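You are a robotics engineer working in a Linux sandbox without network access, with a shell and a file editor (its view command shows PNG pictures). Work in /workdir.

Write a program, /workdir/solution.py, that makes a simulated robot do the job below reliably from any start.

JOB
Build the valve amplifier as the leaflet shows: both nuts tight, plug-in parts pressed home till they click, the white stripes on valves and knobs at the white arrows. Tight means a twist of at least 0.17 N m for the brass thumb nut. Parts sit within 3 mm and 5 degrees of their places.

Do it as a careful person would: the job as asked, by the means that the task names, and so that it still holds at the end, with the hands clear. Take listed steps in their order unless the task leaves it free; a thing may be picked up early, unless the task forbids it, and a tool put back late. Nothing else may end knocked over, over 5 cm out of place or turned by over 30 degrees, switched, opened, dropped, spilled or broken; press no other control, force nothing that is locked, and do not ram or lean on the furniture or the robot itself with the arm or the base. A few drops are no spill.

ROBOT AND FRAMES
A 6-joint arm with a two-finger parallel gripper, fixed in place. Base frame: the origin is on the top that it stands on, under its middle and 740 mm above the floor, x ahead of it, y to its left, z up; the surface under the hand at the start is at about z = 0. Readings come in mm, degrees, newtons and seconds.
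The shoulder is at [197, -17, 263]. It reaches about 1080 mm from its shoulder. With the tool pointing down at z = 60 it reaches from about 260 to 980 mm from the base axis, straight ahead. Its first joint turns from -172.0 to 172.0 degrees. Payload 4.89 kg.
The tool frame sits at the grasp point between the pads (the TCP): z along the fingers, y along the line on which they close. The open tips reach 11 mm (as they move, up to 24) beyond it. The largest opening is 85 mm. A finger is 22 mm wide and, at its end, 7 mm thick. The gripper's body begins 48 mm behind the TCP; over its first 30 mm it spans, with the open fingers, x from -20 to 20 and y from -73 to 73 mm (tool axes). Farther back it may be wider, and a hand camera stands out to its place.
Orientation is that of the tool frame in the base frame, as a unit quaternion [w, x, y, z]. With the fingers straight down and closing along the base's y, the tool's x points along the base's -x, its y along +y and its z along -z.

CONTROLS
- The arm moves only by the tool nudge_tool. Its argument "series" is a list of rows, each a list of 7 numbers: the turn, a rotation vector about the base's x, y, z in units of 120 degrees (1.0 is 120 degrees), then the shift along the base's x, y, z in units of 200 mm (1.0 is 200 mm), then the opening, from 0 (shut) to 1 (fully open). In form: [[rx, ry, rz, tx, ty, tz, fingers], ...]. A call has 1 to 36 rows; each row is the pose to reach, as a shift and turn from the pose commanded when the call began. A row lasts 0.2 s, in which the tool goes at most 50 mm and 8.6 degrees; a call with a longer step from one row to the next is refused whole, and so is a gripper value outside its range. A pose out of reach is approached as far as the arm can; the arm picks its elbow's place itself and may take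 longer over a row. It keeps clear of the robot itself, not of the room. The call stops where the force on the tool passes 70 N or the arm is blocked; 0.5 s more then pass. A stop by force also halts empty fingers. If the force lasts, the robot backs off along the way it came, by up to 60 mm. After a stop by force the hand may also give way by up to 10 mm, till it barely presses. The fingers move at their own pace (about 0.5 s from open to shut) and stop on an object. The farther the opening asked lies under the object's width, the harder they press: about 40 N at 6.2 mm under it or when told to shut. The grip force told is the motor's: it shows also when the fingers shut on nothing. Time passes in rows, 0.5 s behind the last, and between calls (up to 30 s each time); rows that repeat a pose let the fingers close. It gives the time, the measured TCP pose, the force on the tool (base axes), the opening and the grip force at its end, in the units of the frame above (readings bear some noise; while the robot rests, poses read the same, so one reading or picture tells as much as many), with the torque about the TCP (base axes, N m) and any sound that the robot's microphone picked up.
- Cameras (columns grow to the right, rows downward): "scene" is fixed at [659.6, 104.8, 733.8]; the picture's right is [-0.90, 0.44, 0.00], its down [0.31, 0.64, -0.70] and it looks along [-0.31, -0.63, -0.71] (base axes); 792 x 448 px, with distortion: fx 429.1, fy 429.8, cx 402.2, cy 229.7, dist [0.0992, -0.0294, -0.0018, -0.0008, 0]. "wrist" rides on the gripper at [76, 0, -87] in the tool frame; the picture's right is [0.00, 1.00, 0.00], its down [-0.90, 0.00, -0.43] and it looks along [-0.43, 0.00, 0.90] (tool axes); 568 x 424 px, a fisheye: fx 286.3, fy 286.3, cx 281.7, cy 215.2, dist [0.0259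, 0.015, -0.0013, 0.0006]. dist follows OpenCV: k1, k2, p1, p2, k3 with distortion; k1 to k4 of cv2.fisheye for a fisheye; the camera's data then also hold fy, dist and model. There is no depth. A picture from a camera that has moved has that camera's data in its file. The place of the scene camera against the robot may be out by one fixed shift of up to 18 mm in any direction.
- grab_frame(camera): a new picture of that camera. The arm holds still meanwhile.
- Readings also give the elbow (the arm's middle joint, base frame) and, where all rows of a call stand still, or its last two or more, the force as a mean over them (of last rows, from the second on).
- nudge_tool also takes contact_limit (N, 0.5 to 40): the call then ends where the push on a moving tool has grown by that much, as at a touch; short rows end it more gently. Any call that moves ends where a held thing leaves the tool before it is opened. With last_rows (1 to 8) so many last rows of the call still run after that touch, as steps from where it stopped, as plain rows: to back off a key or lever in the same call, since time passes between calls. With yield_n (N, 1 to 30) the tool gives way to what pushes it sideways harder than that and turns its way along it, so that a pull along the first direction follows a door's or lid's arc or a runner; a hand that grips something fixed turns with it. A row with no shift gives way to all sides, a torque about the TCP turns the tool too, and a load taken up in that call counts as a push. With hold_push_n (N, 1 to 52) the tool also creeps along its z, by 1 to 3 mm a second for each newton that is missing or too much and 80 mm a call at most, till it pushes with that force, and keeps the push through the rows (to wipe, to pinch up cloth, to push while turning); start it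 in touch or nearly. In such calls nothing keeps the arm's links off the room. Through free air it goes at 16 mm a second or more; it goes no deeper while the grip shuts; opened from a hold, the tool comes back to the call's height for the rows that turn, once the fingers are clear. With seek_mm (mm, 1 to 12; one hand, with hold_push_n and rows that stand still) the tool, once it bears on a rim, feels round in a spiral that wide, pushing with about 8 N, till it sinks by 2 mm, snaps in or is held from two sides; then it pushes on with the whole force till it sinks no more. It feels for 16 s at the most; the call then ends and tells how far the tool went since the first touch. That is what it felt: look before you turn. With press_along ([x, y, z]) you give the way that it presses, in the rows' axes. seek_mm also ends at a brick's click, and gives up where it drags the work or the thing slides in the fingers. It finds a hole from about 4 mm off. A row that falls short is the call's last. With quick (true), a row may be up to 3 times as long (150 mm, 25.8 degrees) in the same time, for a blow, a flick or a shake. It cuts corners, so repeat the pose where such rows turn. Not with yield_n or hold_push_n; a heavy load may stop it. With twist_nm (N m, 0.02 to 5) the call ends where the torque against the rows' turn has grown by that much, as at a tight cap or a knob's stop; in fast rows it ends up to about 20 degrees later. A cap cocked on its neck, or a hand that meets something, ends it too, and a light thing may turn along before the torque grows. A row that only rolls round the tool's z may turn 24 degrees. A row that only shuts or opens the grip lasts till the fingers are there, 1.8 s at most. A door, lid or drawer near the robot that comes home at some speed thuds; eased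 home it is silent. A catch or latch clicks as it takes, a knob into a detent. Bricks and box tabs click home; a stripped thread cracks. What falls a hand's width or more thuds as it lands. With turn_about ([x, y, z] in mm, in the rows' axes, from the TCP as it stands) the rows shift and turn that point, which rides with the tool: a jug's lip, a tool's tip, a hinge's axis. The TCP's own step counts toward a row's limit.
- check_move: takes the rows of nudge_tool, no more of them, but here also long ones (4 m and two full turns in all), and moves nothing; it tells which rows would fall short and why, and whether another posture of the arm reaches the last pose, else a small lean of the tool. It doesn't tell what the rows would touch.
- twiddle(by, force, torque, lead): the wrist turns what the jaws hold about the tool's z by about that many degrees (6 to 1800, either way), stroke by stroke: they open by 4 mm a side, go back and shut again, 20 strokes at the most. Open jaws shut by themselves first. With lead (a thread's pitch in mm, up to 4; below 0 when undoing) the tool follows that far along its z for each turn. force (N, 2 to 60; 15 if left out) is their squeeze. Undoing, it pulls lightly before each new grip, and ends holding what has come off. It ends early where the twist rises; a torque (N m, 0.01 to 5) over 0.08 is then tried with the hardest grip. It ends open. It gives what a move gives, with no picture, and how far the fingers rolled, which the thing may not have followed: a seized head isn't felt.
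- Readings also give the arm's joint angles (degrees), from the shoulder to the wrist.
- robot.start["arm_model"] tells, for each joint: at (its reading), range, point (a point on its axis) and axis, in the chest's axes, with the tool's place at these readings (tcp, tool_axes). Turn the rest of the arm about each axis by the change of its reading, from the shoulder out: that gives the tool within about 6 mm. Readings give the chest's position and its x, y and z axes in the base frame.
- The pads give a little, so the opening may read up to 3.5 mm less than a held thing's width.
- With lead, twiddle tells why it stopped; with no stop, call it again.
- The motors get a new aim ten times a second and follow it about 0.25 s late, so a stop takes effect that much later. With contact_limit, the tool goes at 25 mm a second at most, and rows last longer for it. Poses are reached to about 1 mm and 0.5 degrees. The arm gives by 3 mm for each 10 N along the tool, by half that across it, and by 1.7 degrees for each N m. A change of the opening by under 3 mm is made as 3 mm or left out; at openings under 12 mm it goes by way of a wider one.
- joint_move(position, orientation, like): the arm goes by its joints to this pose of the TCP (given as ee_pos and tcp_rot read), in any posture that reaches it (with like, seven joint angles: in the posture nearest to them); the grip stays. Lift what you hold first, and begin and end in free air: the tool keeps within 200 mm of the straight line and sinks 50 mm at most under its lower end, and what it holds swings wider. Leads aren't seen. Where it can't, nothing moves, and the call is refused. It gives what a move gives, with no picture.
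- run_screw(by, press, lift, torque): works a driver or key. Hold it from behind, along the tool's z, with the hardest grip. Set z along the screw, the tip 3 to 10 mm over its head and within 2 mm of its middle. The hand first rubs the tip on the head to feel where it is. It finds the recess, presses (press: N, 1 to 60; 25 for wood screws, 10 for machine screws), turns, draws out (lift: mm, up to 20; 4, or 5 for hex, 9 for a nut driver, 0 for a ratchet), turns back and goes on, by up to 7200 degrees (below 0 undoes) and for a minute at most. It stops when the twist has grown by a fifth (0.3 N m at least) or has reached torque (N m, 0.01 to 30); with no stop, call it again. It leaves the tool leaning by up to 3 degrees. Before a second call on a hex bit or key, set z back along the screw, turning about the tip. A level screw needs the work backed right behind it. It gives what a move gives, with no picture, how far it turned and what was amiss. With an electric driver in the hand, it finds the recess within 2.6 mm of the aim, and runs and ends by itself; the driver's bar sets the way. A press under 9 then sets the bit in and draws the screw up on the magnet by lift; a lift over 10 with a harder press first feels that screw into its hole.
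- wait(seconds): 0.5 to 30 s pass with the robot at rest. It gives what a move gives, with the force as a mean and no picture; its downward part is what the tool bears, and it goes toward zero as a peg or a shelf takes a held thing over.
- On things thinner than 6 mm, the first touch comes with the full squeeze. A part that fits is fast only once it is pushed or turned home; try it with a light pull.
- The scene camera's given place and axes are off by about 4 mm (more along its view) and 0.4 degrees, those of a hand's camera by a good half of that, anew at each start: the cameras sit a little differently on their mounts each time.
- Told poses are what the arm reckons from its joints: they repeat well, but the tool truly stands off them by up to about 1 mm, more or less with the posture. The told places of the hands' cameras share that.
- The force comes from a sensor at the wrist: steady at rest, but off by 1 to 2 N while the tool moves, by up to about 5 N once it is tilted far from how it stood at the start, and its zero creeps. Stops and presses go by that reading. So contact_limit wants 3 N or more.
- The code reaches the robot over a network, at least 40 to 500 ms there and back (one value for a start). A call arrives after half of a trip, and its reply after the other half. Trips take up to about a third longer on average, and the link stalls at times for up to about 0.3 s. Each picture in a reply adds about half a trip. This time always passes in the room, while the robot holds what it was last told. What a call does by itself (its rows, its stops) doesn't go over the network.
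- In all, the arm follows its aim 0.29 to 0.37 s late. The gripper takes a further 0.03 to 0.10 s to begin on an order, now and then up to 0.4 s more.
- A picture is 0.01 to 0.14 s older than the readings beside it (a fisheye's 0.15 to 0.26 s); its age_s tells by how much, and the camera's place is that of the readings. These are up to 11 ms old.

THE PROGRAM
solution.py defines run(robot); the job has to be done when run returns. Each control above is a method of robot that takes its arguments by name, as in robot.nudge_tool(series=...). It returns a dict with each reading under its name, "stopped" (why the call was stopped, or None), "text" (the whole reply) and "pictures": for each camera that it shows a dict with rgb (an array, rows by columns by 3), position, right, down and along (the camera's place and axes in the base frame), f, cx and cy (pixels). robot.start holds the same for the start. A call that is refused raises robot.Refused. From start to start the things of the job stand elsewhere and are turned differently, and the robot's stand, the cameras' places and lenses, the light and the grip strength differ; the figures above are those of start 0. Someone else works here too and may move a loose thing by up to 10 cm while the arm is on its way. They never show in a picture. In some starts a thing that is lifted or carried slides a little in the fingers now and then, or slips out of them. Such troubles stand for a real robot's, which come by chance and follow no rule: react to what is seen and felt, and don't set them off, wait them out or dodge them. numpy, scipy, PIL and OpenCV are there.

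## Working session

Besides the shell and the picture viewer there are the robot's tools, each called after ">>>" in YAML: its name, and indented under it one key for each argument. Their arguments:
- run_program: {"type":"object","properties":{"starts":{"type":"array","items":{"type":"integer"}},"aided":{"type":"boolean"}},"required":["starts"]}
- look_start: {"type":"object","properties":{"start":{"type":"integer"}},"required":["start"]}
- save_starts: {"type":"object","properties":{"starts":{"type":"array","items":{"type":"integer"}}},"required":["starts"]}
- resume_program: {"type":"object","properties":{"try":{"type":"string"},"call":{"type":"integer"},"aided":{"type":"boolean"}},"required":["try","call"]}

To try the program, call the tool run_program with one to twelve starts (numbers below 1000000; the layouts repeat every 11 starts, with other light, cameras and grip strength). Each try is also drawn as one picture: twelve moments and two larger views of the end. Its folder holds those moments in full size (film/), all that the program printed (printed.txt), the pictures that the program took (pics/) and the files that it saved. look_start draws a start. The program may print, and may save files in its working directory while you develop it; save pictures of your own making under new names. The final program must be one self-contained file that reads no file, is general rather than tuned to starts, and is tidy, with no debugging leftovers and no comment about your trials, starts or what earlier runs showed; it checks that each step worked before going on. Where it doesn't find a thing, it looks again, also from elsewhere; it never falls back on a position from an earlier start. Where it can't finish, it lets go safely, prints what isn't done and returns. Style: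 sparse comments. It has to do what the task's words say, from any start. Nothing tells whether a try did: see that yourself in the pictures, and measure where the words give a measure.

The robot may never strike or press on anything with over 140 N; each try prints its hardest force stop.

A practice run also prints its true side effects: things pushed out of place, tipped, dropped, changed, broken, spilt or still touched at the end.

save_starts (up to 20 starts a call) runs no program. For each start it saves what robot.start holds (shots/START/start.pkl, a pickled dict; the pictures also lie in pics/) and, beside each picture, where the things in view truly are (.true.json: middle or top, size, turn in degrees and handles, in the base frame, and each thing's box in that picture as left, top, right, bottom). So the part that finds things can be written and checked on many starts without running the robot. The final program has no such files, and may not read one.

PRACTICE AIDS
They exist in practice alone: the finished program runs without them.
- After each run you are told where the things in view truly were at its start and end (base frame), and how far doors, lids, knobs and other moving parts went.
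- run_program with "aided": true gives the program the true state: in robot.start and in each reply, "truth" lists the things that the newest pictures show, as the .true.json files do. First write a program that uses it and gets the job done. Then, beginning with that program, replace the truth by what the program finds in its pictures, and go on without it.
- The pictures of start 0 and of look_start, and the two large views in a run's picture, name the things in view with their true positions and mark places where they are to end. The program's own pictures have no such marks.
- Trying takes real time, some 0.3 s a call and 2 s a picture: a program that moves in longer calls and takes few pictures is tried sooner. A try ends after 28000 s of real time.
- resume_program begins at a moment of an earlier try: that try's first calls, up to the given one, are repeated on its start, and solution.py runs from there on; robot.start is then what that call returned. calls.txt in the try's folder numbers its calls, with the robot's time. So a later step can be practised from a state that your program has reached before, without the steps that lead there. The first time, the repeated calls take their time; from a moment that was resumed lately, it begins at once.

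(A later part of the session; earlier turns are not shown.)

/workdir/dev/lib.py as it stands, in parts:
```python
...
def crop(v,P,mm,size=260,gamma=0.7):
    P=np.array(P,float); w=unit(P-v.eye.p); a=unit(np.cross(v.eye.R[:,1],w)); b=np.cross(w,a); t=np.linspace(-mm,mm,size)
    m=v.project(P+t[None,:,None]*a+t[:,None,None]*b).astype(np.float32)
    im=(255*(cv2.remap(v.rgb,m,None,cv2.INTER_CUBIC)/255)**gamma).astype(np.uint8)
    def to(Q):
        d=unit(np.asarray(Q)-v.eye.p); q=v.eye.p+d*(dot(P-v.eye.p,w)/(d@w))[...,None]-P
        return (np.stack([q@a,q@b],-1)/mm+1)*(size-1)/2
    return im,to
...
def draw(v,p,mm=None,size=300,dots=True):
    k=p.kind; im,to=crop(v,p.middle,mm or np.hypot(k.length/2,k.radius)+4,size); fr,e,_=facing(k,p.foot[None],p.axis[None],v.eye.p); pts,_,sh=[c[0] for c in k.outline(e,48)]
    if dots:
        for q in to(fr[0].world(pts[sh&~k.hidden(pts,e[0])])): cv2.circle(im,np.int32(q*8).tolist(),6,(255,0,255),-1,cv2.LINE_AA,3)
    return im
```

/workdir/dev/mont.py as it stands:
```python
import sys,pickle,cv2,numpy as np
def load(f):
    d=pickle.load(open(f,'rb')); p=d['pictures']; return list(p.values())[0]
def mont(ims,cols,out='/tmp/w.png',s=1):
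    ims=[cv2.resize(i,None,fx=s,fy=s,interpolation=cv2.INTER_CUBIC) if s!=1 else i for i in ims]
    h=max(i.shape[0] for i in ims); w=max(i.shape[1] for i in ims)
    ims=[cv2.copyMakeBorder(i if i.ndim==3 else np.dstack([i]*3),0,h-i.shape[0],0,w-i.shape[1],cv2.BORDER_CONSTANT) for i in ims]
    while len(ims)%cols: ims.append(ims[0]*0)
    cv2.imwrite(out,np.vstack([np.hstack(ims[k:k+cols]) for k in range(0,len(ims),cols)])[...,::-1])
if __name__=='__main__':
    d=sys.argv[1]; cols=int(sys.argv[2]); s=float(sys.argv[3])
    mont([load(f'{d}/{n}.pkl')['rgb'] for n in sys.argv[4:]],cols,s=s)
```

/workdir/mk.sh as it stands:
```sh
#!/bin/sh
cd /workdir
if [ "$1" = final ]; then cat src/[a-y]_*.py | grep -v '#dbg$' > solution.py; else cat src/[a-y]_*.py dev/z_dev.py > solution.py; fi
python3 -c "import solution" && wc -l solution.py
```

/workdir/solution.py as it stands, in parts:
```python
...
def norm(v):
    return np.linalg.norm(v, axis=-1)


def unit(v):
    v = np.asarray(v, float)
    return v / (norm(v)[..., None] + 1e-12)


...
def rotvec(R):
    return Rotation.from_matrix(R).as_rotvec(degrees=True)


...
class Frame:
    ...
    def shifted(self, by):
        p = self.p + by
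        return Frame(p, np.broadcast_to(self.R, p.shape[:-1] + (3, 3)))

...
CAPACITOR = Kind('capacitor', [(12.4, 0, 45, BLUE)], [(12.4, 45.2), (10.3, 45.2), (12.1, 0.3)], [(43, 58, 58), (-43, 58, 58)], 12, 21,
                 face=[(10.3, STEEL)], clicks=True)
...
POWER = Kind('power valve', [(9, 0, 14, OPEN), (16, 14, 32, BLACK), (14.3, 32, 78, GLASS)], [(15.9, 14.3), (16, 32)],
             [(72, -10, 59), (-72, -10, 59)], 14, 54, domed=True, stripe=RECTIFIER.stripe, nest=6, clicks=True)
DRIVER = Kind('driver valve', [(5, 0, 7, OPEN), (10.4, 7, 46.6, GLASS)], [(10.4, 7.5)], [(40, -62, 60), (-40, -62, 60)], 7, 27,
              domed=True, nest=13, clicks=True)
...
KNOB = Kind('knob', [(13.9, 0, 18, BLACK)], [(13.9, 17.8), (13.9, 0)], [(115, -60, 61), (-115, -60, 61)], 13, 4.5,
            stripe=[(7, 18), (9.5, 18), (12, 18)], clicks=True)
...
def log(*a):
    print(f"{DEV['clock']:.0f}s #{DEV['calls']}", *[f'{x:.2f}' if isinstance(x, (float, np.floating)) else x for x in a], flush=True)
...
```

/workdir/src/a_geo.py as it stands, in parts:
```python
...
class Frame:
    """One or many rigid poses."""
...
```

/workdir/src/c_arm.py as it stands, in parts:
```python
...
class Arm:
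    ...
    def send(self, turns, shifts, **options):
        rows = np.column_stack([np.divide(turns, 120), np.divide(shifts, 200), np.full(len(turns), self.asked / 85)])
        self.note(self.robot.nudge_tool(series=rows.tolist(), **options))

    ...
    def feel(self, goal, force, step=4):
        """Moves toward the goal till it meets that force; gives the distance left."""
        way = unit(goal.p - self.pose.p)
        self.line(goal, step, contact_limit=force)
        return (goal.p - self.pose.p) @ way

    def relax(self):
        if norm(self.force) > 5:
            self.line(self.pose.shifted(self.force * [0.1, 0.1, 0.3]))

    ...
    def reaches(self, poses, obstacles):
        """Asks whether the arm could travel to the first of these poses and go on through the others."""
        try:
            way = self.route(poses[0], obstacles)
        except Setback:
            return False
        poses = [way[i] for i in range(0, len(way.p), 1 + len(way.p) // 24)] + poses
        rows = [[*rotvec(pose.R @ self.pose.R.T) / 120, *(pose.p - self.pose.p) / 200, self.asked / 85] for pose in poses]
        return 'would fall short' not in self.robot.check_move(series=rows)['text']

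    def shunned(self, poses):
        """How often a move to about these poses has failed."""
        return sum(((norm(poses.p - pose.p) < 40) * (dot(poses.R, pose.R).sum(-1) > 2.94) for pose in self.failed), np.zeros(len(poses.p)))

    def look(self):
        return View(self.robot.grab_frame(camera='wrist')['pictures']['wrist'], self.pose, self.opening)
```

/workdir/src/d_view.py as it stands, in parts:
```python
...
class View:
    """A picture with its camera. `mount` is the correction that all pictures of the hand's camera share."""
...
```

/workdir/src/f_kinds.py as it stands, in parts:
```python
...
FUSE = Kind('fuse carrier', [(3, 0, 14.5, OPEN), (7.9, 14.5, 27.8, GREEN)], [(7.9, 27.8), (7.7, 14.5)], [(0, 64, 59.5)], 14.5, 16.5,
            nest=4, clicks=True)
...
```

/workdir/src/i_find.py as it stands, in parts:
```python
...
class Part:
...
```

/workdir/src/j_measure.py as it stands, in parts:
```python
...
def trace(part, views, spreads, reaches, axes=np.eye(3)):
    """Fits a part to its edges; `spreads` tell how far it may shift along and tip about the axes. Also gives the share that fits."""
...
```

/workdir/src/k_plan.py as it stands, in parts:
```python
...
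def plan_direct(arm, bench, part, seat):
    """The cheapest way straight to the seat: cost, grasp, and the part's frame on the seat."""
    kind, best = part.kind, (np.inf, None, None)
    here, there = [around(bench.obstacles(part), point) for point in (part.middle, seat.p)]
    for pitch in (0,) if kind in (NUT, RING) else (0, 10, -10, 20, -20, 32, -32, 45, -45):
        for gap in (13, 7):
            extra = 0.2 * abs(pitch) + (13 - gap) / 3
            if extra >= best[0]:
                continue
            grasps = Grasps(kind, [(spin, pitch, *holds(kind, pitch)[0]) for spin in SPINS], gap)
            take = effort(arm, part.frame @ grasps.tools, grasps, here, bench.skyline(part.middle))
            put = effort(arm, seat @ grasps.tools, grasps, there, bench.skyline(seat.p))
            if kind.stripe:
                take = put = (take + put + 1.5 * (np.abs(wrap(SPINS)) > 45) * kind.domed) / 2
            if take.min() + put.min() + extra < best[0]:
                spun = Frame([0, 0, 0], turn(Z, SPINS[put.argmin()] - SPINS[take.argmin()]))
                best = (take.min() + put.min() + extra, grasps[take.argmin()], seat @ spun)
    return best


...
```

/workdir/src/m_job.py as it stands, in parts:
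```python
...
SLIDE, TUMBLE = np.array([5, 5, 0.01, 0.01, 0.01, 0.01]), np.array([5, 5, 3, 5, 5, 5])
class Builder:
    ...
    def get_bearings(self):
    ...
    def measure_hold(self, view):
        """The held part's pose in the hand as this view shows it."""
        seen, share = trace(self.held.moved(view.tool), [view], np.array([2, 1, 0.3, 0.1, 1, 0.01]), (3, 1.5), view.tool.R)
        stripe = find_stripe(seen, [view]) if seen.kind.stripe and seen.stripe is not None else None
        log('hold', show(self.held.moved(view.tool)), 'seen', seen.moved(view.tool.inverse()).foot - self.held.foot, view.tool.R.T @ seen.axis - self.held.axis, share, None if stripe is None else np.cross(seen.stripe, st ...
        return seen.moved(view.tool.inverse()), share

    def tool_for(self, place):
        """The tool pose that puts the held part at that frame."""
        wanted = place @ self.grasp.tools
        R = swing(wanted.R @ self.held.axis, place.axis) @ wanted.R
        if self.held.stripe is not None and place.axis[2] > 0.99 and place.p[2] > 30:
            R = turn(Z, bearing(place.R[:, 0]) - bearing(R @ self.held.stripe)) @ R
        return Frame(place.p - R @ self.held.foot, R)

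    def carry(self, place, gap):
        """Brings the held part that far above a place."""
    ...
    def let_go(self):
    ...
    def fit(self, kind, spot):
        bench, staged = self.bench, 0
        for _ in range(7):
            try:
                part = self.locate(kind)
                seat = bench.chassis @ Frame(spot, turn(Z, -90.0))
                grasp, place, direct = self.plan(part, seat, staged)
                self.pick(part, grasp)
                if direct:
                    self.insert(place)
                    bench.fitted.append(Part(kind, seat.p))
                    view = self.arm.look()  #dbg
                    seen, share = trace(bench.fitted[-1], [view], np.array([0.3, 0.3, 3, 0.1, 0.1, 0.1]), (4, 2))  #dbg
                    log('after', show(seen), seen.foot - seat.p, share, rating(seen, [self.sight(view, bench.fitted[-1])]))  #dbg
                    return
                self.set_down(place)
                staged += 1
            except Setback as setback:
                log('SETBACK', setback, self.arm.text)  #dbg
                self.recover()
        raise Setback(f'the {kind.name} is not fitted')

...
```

View /workdir/runs/013_start0/film.png

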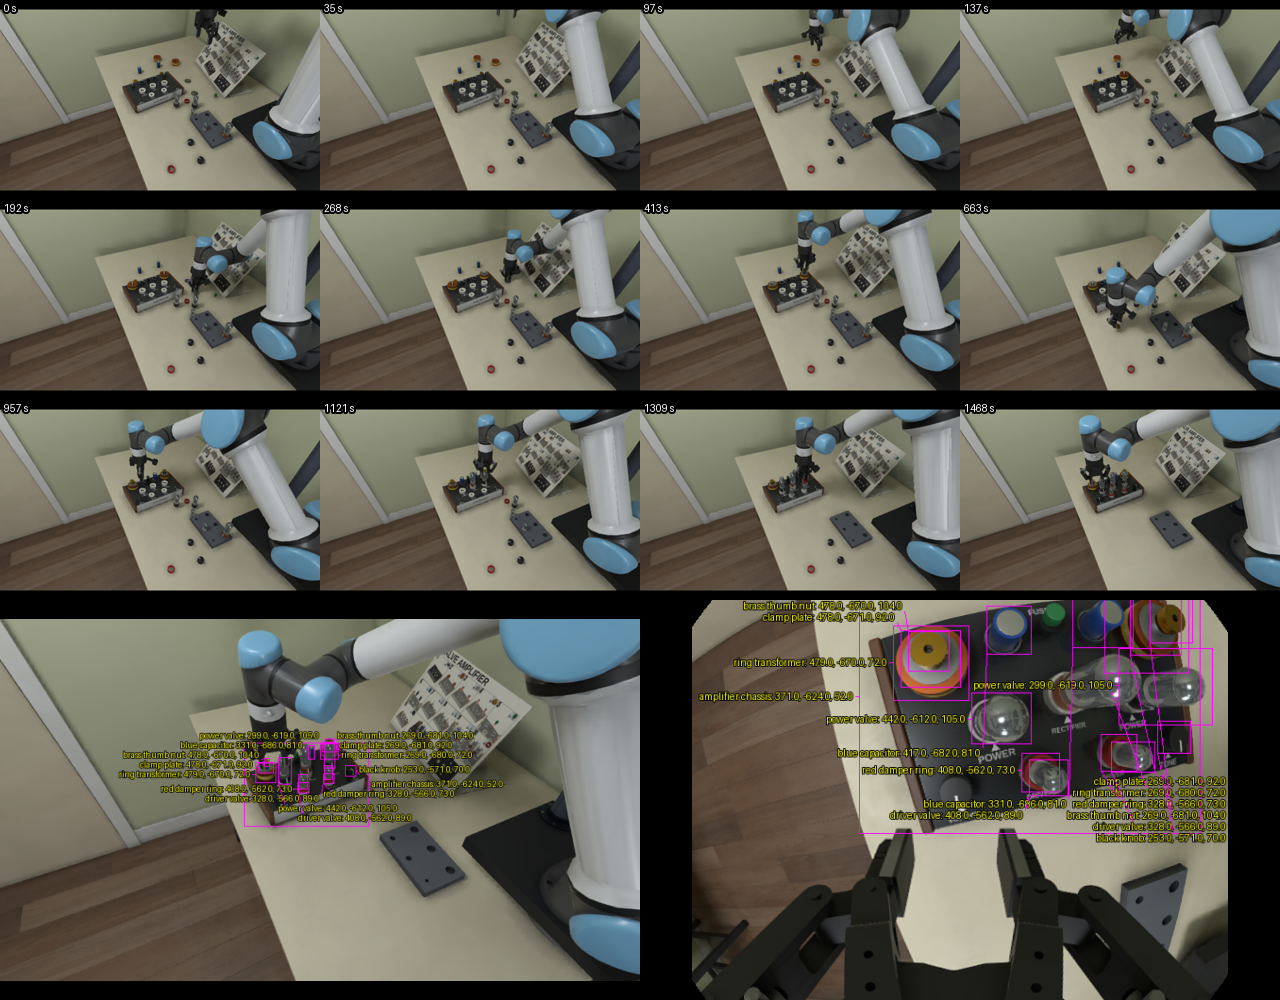

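```bash
cd /workdir; grep -n -A24 '816s #338 twiddle' runs/013_start0/printed.txt | cut -c1-300; sed -n '336,340p;362,374p' runs/013_start0/calls.txt | cut -c1-200; ls pics | head -30; ls runs
```

```text
244:816s #338 twiddle clock: 816.3
245-ee_pos: [478.2, -669.9, 125.4]
246-tcp_rot: [0.008, 0.932, -0.363, 0.001]
247-contact_force: [0.4, 0.4, -0.3]
248-mean force: [0.36, 0.57, -0.11]
249-ft_torque: [-0.08, 0.05, -0.03]
250-opening: 37.1
251-gripper_force: 0.0
252-joint angles: [-67.6, 49.6, 0.0, 66.5, 116.8, 90.6, 154.8]
253-elbow: [189.9, -297.0, 539.1]
254-chest position: [-0.0, -0.1, 262.9]
255-chest axes: [[1.0, 0.0, 0.0], [0.0, 1.0, 0.0], [0.0, 0.0, 1.0]]
256-fingers rolled: 900.0
257-strokes: 6
258-816s #338   at [ 1.55 -0.51 -0.1 ] [ 0.4  0.4 -0.3]  None
259-816s #338 IN thumb nut 0.10 
260-820s #342 after <thumb [ 479.4 -671.3  106.2] s0.0 T[-1.4  1.3 -2.2]> [0.17 0.28 2.24] 0.65 2.52
261-825s #344 study <fuse  [  50.7 -439.4   13.9] s4.9> 4.90 0.75 None
262-825s #344 plan True 2.16 [120.    10.     2.     0.    18.06   0.  ] 13 [ 375.23 -691.42   59.5 ] [-104.75   26.04  127.78  146.68   97.02  -44.31] [-75.43  52.65  61.99 104.65  90.63  -3.59]
263-825s #345 check: would fall short: row 13, 14, 15, 16 (row 13: joint 6 at its end (1 is at the shoulder); short by 2.0 mm and 146.0 degrees; another posture of the arm reaches the last pose)
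264-825s #345 plan True 2.16 [ 30.   -10.     2.     0.    18.06   0.  ] 13 [ 375.23 -691.42   59.5 ] [-104.71   26.12  137.6   170.78   97.09   44.85] [-75.89  44.45  83.96 138.39  89.29  -4.04]
265-832s #349 near <fuse  [  51.1 -438.9   13.9] s4.9> [ 0.44  0.55 -0.  ] 5.03 0.82
266-842s #355 grip 15.60 [0.  0.9 0.2] [ 0.64  0.05 -0.13]
267-845s #358 hold <fuse  [  51.5 -439.   144.2] s4.9> seen [-0.45 -0.23  0.01] [-0. -0.  0.] 0.51 None
268-851s #361 hold <fuse  [ 374.7 -691.8   93.4] s4.9> seen [-0.13  0.44 -0.  ] [-0.01 -0.    0.  ] 0.71 None
336 689.0 s nudge_tool
337 754.3 s twiddle
338 816.3 s twiddle
339 817.8 s nudge_tool
340 819.1 s nudge_tool
362 852.5 s nudge_tool
363 853.9 s nudge_tool
364 855.6 s nudge_tool
365 857.3 s nudge_tool
366 861.3 s nudge_tool
367 865.4 s nudge_tool
368 869.5 s nudge_tool
369 870.8 s nudge_tool
370 873.3 s nudge_tool
371 874.6 s nudge_tool
372 876.4 s nudge_tool
373 876.6 s grab_frame
374 879.0 s nudge_tool
002_start3
003_start0
004_start0
006_start0
007_start0
008_start0
009_start0
009_start11
010_start0
010_start1
010_start10
010_start2
010_start3
010_start4
010_start5
010_start6
010_start7
010_start8
010_start9
011_start2
011_start3
011_start6
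011_start7
012_start0
012_start1
013_start0
```

```bash
cd /workdir; cat > /tmp/lk.py <<'E'
exec(open('/workdir/dev/lib.py').read())
def looks(run):
    L=json.load(open(f'/workdir/runs/{run}/looks.json')); fs=sorted(glob.glob(f'/workdir/runs/{run}/pics/*_wrist.png'))
    return L,fs
if __name__=='__main__':
    L,fs=looks('013_start0'); print(len(L),len(fs),fs[:3]); print(L[5].keys(), {k:v for k,v in L[5].items() if k!='truth'}); print(open(fs[5][:-4]+'.json').read()[:700])
E
python3 /tmp/lk.py
```

```text
147 148 ['/workdir/runs/013_start0/pics/000_wrist.png', '/workdir/runs/013_start0/pics/003_wrist.png', '/workdir/runs/013_start0/pics/006_wrist.png']
dict_keys(['call', 'p', 'q', 'o', 'truth', 'mount', 'last']) {'call': 13, 'p': None, 'q': None, 'o': None, 'mount': [0.0, 0.0, 0.0, 0.0, 0.0, 0.0], 'last': [[544.9, -332.9, 345.1], [-0.002, -0.467, 0.884, -0.002], 85.0]}
{"position": [492.1, -508.8, 433.0], "right": [-0.7295, 0.6839, -0.0026], "down": [0.6146, 0.6573, 0.4362], "along": [0.3001, 0.3167, -0.8998], "f": 286.3, "cx": 281.7, "cy": 215.2, "fy": 286.3, "dist": [0.0259, 0.015, -0.0013, 0.0006], "model": "fisheye", "age_s": 0.217}
```

```bash
cd /workdir; cat >> dev/lib.py <<'E'
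def runview(run,call):
    L=json.load(open(f'/workdir/runs/{run}/looks.json')); l=min(L,key=lambda l:abs(l['call']-call))
    fs=sorted(glob.glob(f'/workdir/runs/{run}/pics/*_wrist.png'),key=lambda f:int(os.path.basename(f).split('_')[0]))[1:]
    f=fs[L.index(l)]; j=json.load(open(f[:-4]+'.json')); j['rgb']=cv2.imread(f)[...,::-1].copy()
    p,q,o=l['last']; View.mount=np.array(l['mount'])
    v=View(j,Frame(p,Rotation.from_quat([*q[1:],q[0]]).as_matrix()),o); v.truth=l['truth']; v.file=f
    return v
E
cat > /tmp/a.py <<'E'
exec(open('/workdir/dev/lib.py').read())
ims=[]
for c in (361,373,402,431,484,716):
    v=runview('013_start0',c); print(v.file); ims.append(crop(v,[375,-690,75],35,400)[0])
mont(ims,3)
E
python3 /tmp/a.py; ls runs/00[2-9]*/ | head -80; ls /tmp/*.png
```

```text
/workdir/runs/013_start0/pics/407_wrist.png
/workdir/runs/013_start0/pics/420_wrist.png
/workdir/runs/013_start0/pics/450_wrist.png
/workdir/runs/013_start0/pics/480_wrist.png
/workdir/runs/013_start0/pics/535_wrist.png
/workdir/runs/013_start0/pics/773_wrist.png
runs/002_start3/:
pics

runs/003_start0/:
calls.txt
film
film.png
l0.pkl
l1.pkl
l2.pkl
l3.pkl
l4.pkl
l5.pkl
l6.pkl
l7.pkl
l8.pkl
l9.pkl
pics
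printed.txt
solution.py

runs/004_start0/:
c0.pkl
c1.pkl
c2.pkl
c3.pkl
c4.pkl
c5.pkl
c6.pkl
calls.txt
cap0.pkl
cap1.pkl
d0.pkl
d1.pkl
d2.pkl
d3.pkl
d4.pkl
d5.pkl
drv.pkl
film
film.png
fuse0.pkl
fuse1.pkl
knob0.pkl
knob1.pkl
nut0.pkl
nut1.pkl
pics
pl0.pkl
pl1.pkl
printed.txt
pw.pkl
pwb.pkl
pwc.pkl
rect.pkl
rectb.pkl
ring0.pkl
ring1.pkl
solution.py
tr0.pkl
tr1.pkl

runs/006_start0/:
calls.txt
film
film.png
pics
printed.txt
solution.py

runs/007_start0/:
calls.txt
film
film.png
flip.pkl
oracle.pkl
pics
printed.txt
solution.py

/tmp/a.png
/tmp/b.png
/tmp/c.png
/tmp/l0.png
/tmp/sc_a.png
/tmp/sc_b.png
/tmp/sc_c.png
/tmp/w.png
/tmp/w1.png
/tmp/z.png
```

View /tmp/w.png

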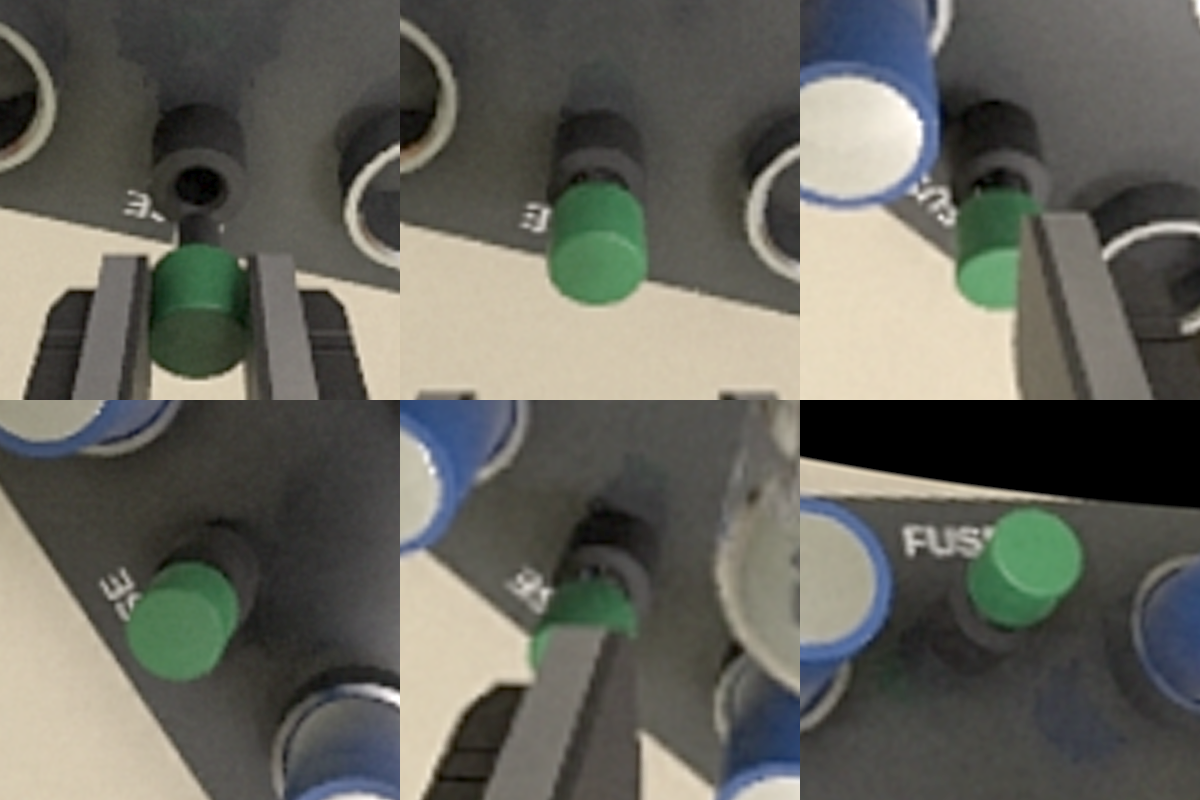

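```bash
cd /workdir; cat > /tmp/a.py <<'E'
exec(open('/workdir/dev/lib.py').read())
ims=[]
for n in range(10):
    d=pickle.load(open(f'/workdir/runs/003_start0/l{n}.pkl','rb')); ims.append(cv2.resize(np.asarray(d['pictures']['wrist']['rgb']),(380,284)))
mont(ims,4)
E
python3 /tmp/a.py; python3 -c "
from PIL import Image
for f in 'a b c l0 w1 z'.split(): print(f, Image.open(f'/tmp/{f}.png').size)"
```

```text
a (1584, 1344)
b (1584, 1344)
c (1704, 1696)
l0 (1420, 1060)
w1 (1704, 1908)
z (1600, 1440)
```

View /tmp/w.png

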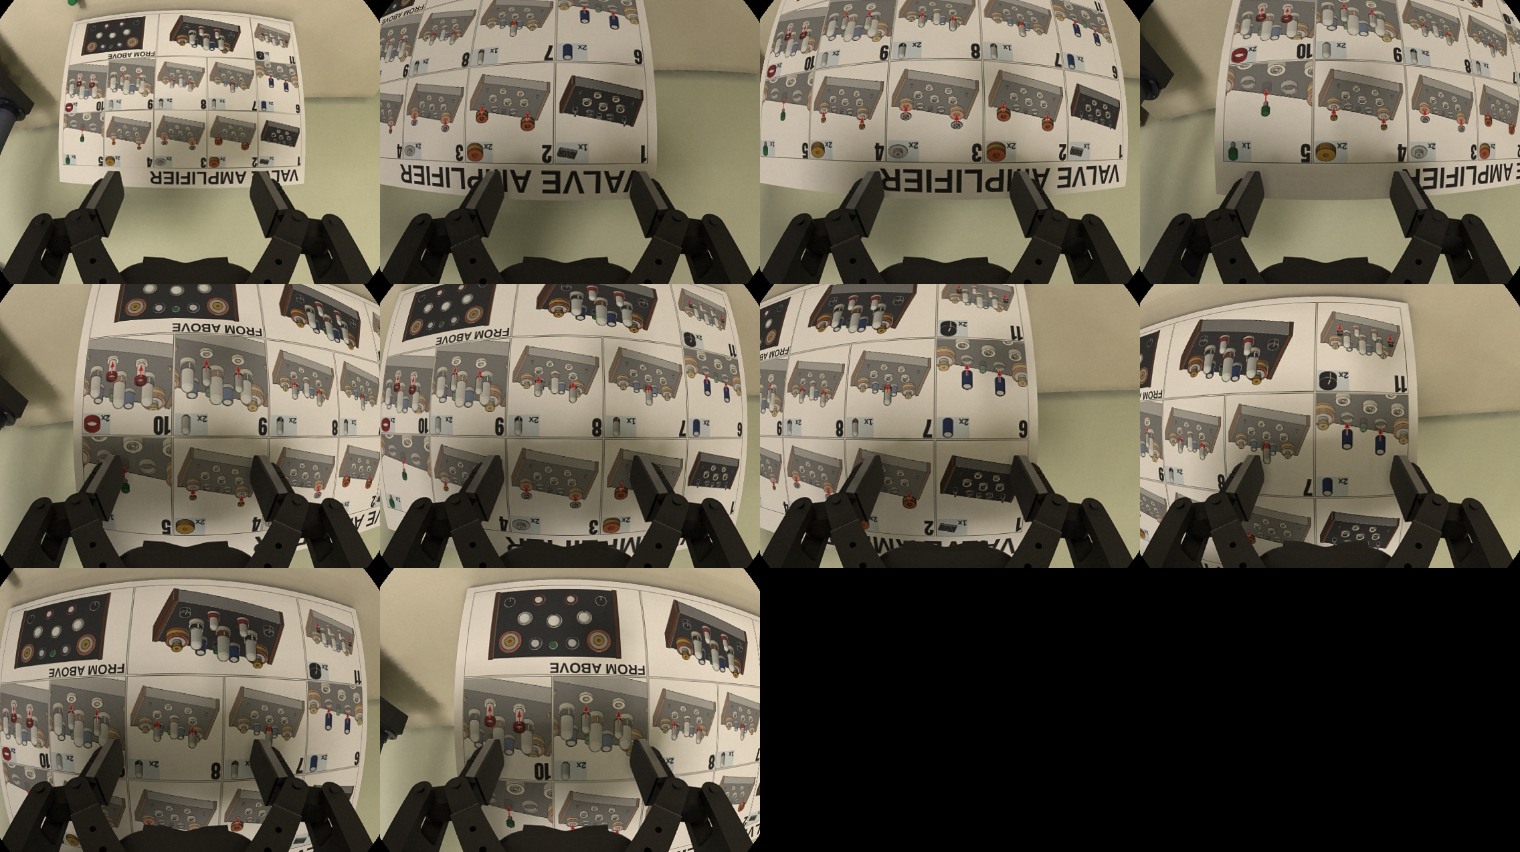

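```bash
cd /workdir; cat > /tmp/a.py <<'E'
exec(open('/workdir/dev/lib.py').read())
def g(n): return np.asarray(pickle.load(open(f'/workdir/runs/003_start0/l{n}.pkl','rb'))['pictures']['wrist']['rgb'])
def c(n,x0,y0,x1,y1): return cv2.resize((255*(g(n)[y0:y1,x0:x1][::-1,::-1]/255)**0.7).astype(np.uint8),(700,700),interpolation=cv2.INTER_CUBIC)
mont([c(3,105,85,275,255),c(8,220,10,410,200)],2)
E
python3 /tmp/a.py; grep -il fuse runs/00[6-9]*/printed.txt; grep -i -A8 fuse runs/008_start0/printed.txt | cut -c1-200 | head -40
```

```text
runs/006_start0/printed.txt
```

View /tmp/w.png

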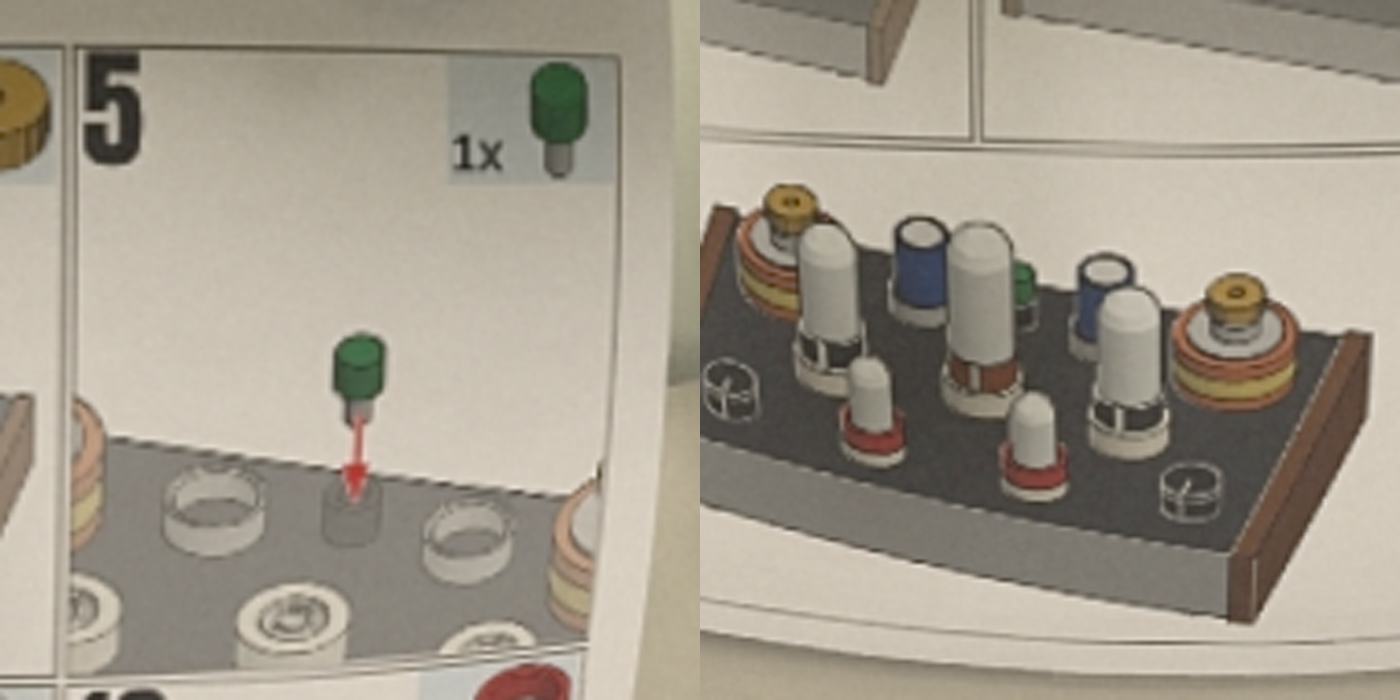

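```bash
cd /workdir; cat > /tmp/a.py <<'E'
exec(open('/workdir/dev/lib.py').read())
vs=[runview('013_start0',c) for c in (373,484,716,431)]
ims=[]
for z in (59.5,62,65):
    p,s=trace(Part(FUSE,[374.5,-690,z]),vs,TUMBLE,(4,2,1.5)); print(p.foot,p.axis,s)
ims=[draw(v,p,25) for v in vs]
v=runview('013_start0',361); ims.append(crop(v,[375,-690,80],25,300)[0])
mont(ims,5)
for c in (373,402): print([ (t['name'],t['centre']) for t in runview('013_start0',c).truth if 'fuse' in t['name']])
E
python3 /tmp/a.py; grep -i -B1 -A14 fuse runs/006_start0/printed.txt | cut -c1-200 | head -60
```

```text
[ 376.32 -694.88   60.97] [-0.09  0.2   0.98] 0.384
[ 374.16 -689.43   65.64] [ 0.04 -0.09  0.99] 0.7313432835820896
[ 374.09 -689.34   65.66] [ 0.05 -0.09  0.99] 0.7343173431734318
[]
[]
['Refused', 'start']
(40, -439) 20 would fall short: row 5, 6 (row 5: the arm would meet the robot's body; short by 10.0 mm and 0.0 degrees; no clear posture reaches the last pose from here; it does with the tool turned b
(50, -442) 20 would fall short: row 6 (row 6: the arm would meet the robot's body; short by 41.0 mm and 0.0 degrees; another posture of the arm reaches the last pose)
(50, -442) 90 would fall short: row 6 (row 6: the arm would meet the robot's body; short by 41.0 mm and 0.0 degrees; another posture of the arm reaches the last pose)
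(50, -442) 180 would fall short: row 6 (row 6: the arm would meet the robot's body; short by 41.0 mm and 0.0 degrees; another posture of the arm reaches the last pose)
(1, -274) 180 would fall short: row 1, 2, 3, 4, 5, 6 (row 1: the arm would meet the robot's body; short by 174.0 mm and 0.0 degrees; no clear posture reaches the last pose from here)
(1, -274) 90 would fall short: row 1, 2, 3, 4, 5, 6 (row 1: the arm would meet the robot's body; short by 174.0 mm and 0.0 degrees; no clear posture reaches the last pose from here)
(1, -274) 0 would fall short: row 1, 2, 3, 4, 5, 6 (row 1: the arm would meet the robot's body; short by 174.0 mm and 0.0 degrees; no clear posture reaches the last pose from here)
(60, -293) 180 would fall short: row 1, 2, 3, 4, 5, 6 (row 1: the arm would meet the robot's body; short by 115.0 mm and 0.0 degrees; no clear posture reaches the last pose from here; it does with the
(71, -258) 180 would fall short: row 1, 2, 3, 4, 5, 6 (row 1: the arm would meet the robot's body; short by 108.0 mm and 0.0 degrees; no clear posture reaches the last pose from here)
(71, -258) 90 would fall short: row 1, 2, 3, 4, 5, 6 (row 1: the arm would meet the robot's body; short by 108.0 mm and 0.0 degrees; no clear posture reaches the last pose from here; it does with the 
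(132, -257) 180 would fall short: row 4, 5, 6 (row 4: the arm would meet the robot's body; short by 16.0 mm and 0.0 degrees; no clear posture reaches the last pose from here)
(126, -266) 90 would fall short: row 5, 6 (row 5: the arm would meet the robot's body; short by 8.0 mm and 0.0 degrees; no clear posture reaches the last pose from here; it does with the tool turned b
(205, -215) 180 would fall short: row 4, 5, 6 (row 4: the arm would meet the robot's body; short by 12.0 mm and 0.0 degrees; no clear posture reaches the last pose from here; it does with the tool tur
(286, -991) 100 would fall short: row 1, 2, 3, 4, 5, 6 (row 1: joint 3 at its end (1 is at the shoulder); short by 122.0 mm and 0.0 degrees; no clear posture reaches the last pose from here)
```

View /tmp/w.png

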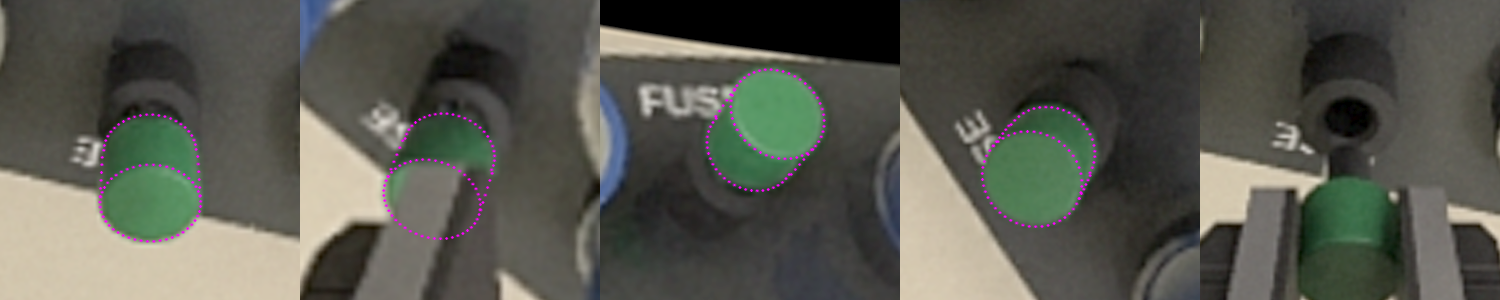

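```bash
cd /workdir; cat > dev/x_profile.py <<'E'


def profile(self, seat):
    arm, kind = self.arm, self.held.kind
    self.carry(seat, kind.mouth + 6)
    goal, arm.heard = self.tool_for(seat), ''
    def at(tag): log('  ', tag, goal.R.T @ (arm.pose.p - goal.p), arm.force, arm.heard, str(arm.stopped)[:60])
    arm.feel(goal.shifted(-2 * Z), 4, 3); at('touch')
    for i in range(16):
        arm.send(np.zeros((3, 3)), np.tile([0, 0, -1.5], (3, 1))); at(i)
        if arm.force[2] > 33 or 'snap' in arm.heard and arm.force[2] > 12: break
    arm.relax(); at('relaxed')
    self.measure_hold(arm.look())
    self.let_go()
Builder.insert = profile
def _run(robot):
    b = Builder(robot); b.get_bearings()
    for kind in (FUSE, CAPACITOR, POWER, DRIVER, KNOB):
        b.fit(kind, kind.seats[0])
E
sed -i "s/log('SETBACK', setback, self.arm.text)/log('SETBACK', setback, self.arm.stopped)/" src/m_job.py
sed -i "s/extra = 0.2 \* abs(pitch) + (13 - gap) \/ 3/extra = 0.2 * abs(pitch) + 3 * bool(pitch) + (13 - gap) \/ 3/" src/k_plan.py
python3 - <<'E'
import re
s=open('/workdir/src/c_arm.py').read()
old=s[s.index("        poses = [way[i] for i"):s.index("    def shunned")]
new='''        poses = [way[i] for i in range(0, len(way.p), 1 + len(way.p) // 24)] + poses
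        turns = [np.zeros(3)]
        for pose in poses:
            short = rotvec(pose.R @ self.pose.R.T)
            turns.append(min((short, short - 360 * unit(short)), key=lambda twist: norm(twist - turns[-1])))
        rows = [[*twist / 120, *(pose.p - self.pose.p) / 200, self.asked / 85] for twist, pose in zip(turns[1:], poses)]
        return 'would fall short' not in self.robot.check_move(series=rows)['text']

'''
open('/workdir/src/c_arm.py','w').write(s.replace(old,new))
E
./mk.sh; cat dev/x_profile.py >> solution.py
```

```text
1633 solution.py
```

>>> run_program:
  starts: [0]
  aided: true

```text
start 0: the program ran to its end; ended at 466 s after 309 calls; force stops 0; side effects: none; picture: runs/014_start0/film.png
truly, at the start (base frame, mm): amplifier chassis middle [371.0, -625.0, 52.0], turned -177.0 degrees; ring transformer middle [190.0, -965.0, 14.0], turned -25.0 degrees; clamp plate middle [140.0, -522.0, 6.0], turned -172.0 degrees; ring transformer middle [89.0, -858.0, 14.0], turned -10.0 degrees; clamp plate middle [112.0, -644.0, 6.0], turned -136.0 degrees; red damper ring middle [493.0, -166.0, 6.0], turned -84.0 degrees; red damper ring middle [221.0, -481.0, 6.0], turned 99.0 degrees; brass thumb nut middle [429.0, -784.0, 7.0], turned -50.0 degrees; brass thumb nut middle [238.0, -785.0, 7.0], turned -158.0 degrees; power valve middle [297.0, -472.0, 46.0], turned 20.0 degrees; driver valve middle [255.0, -374.0, 29.0], turned 103.0 degrees; blue capacitor middle [367.0, -868.0, 23.0], turned -78.0 degrees; black knob middle [351.0, -237.0, 9.0], turned 80.0 degrees; power valve middle [209.0, -422.0, 46.0], turned -73.0 degrees; driver valve middle [255.0, -265.0, 42.0], turned 90.0 degrees; blue capacitor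 middle [219.0, -876.0, 23.0], turned -107.0 degrees
truly, at the end (base frame, mm): amplifier chassis middle [371.0, -625.0, 52.0], turned -177.0 degrees; ring transformer middle [190.0, -965.0, 14.0], turned -25.0 degrees; clamp plate middle [140.0, -522.0, 6.0], turned -172.0 degrees; ring transformer middle [89.0, -858.0, 14.0], turned -10.0 degrees; clamp plate middle [112.0, -644.0, 6.0], turned -136.0 degrees; red damper ring middle [493.0, -166.0, 6.0], turned -84.0 degrees; red damper ring middle [221.0, -481.0, 6.0], turned 99.0 degrees; brass thumb nut middle [429.0, -784.0, 7.0], turned -50.0 degrees; brass thumb nut middle [238.0, -785.0, 7.0], turned -158.0 degrees; power valve middle [299.0, -622.0, 105.0], turned -177.0 degrees; driver valve middle [328.0, -568.0, 89.0], turned 106.0 degrees; blue capacitor middle [332.0, -688.0, 81.0], turned -45.0 degrees; black knob middle [253.0, -574.0, 70.0], turned -175.0 degrees; power valve middle [209.0, -422.0, 46.0], turned -73.0 degrees; driver valve middle [255.0, -265.0, 42.0], turned 90.0 degrees; blue capacitor middle [219.0, -876.0, 23.0], turned -107.0 degrees
-0.34 -1.4 ] [-0.8  1.3  6.3]  None
392s #258    2 [-0.33 -0.4  -1.3 ] [-0.8  1.9  8.7]  None
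393s #259    3 [-0.39 -0.52 -1.3 ] [-1.4  3.1 13.3]  None
395s #260    4 [-0.33 -0.4  -1.2 ] [-2.3  2.  15.3]  None
396s #261    5 [-0.49 -0.56 -1.2 ] [-2.3  5.  19.7]  None
398s #262    6 [ 0.33 -0.5  -0.1 ] [-3.9  5.8 20.3] snap None
399s #263    relaxed [ 0.43 -0.46 -0.1 ] [-1.6 -0.6  5.9] snap None
399s #264 hold <drive [ 327.7 -567.7   88.6] s5.9 T[ 0.3 -0.3  0.4]> seen [-0.91 -0.11 -0.03] [-0.  0. -0.] 0.57 None
406s #269 after <drive [ 328.1 -567.9   88.6] s0.0 T[-0.1 -0.1  0.4]> [-0.17 -0.08  0.12] 0.53 1.78
410s #271 study <knob [ 352.  -236.8    9. ] s6.5 T[-1.  -0.2  0. ] y-10> 6.70 0.89 -11.03
410s #271 plan True 0.43 [60.   0.   0.   0.   4.5  0. ] 13 [ 253.54 -574.04   61.  ] [-59.93  23.3  144.46 167.76  90.    71.1 ] [-84.15  32.39 105.45 137.85  90.   -57.34]
414s #275 near <knob [ 352.  -236.5    9. ] s6.5 T[-1.  -0.5  0. ] y-10> [ 0.04  0.31 -0.  ] 7.10 0.75
424s #281 grip 27.70 [-0.3 -0.1 -0.9] [-0.1  -0.11 -0.66]
428s #284 hold <knob [ 352.  -236.2  138.7] s6.5 T[-1.  -0.8  0.3] y-9> seen [-0.41 -0.09  0.1 ] [ 0. -0. -0.] 0.90 None
434s #287 hold <knob [ 253.9 -573.4   89.1] s6.5 T[ 0.1 -0.6 -0.1] y-265> seen [-0.53 -0.11  0.02] [-0. -0.  0.] 0.46 None
434s #287 local [0. 0. 0.] None
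439s #290    touch [ 0.33  0.37 -9.9 ] [-1.  -0.1 -0.6]  stopped in row 6: the force on the tool changed by as much a
441s #291    0 [ 0.38  0.24 -9.7 ] [-1.5 -0.5  1.1]  None
442s #292    1 [ 0.6  -0.21 -9.4 ] [-4.3  1.1  3.6]  None
444s #293    2 [ 0.71 -0.25 -6.2 ] [-3.9  0.2  1. ]  None
445s #294    3 [ 0.53 -0.16 -4.7 ] [-5.2 -0.4  1.4]  None
447s #295    4 [ 0.5  -0.47 -3.  ] [-3.9  0.   0.7]  None
448s #296    5 [ 0.5  -0.25 -2.1 ] [-5.  -1.2  1.4]  None
450s #297    6 [ 0.82 -0.07 -1.3 ] [-5.  -0.3  3.9]  None
451s #298    7 [ 0.68 -0.12 -1.2 ] [-5.   0.5  7.8]  None
453s #299    8 [ 0.64 -0.21 -1.2 ] [-4.8  1.2 10.1]  None
454s #300    9 [ 0.55 -0.39 -1.  ] [-5.2  2.6 14.5]  None
456s #301    10 [ 0.55 -0.39 -1.  ] [-3.1  2.1 16.7]  None
457s #302    11 [ 0.96 -0.48 -0.1 ] [-5.8  4.7 19.7] snap None
459s #303    relaxed [ 1.   -0.39 -0.1 ] [-2.2 -1.7  5.1] snap None
459s #304 hold <knob [ 252.4 -574.    70.1] s6.5 T[ 0.6 -0.  -0.1] y-265> seen [-0.79  0.33  0.08] [-0.  0.  0.] 0.53 None
465s #309 after <knob [ 253.7 -573.8   67.5] s0.0 T[-0.7 -0.2  2.5] y-265> [ 0.18  0.24 -2.48] 0.55 -1.02
465s #309 END cpu 39.12
```

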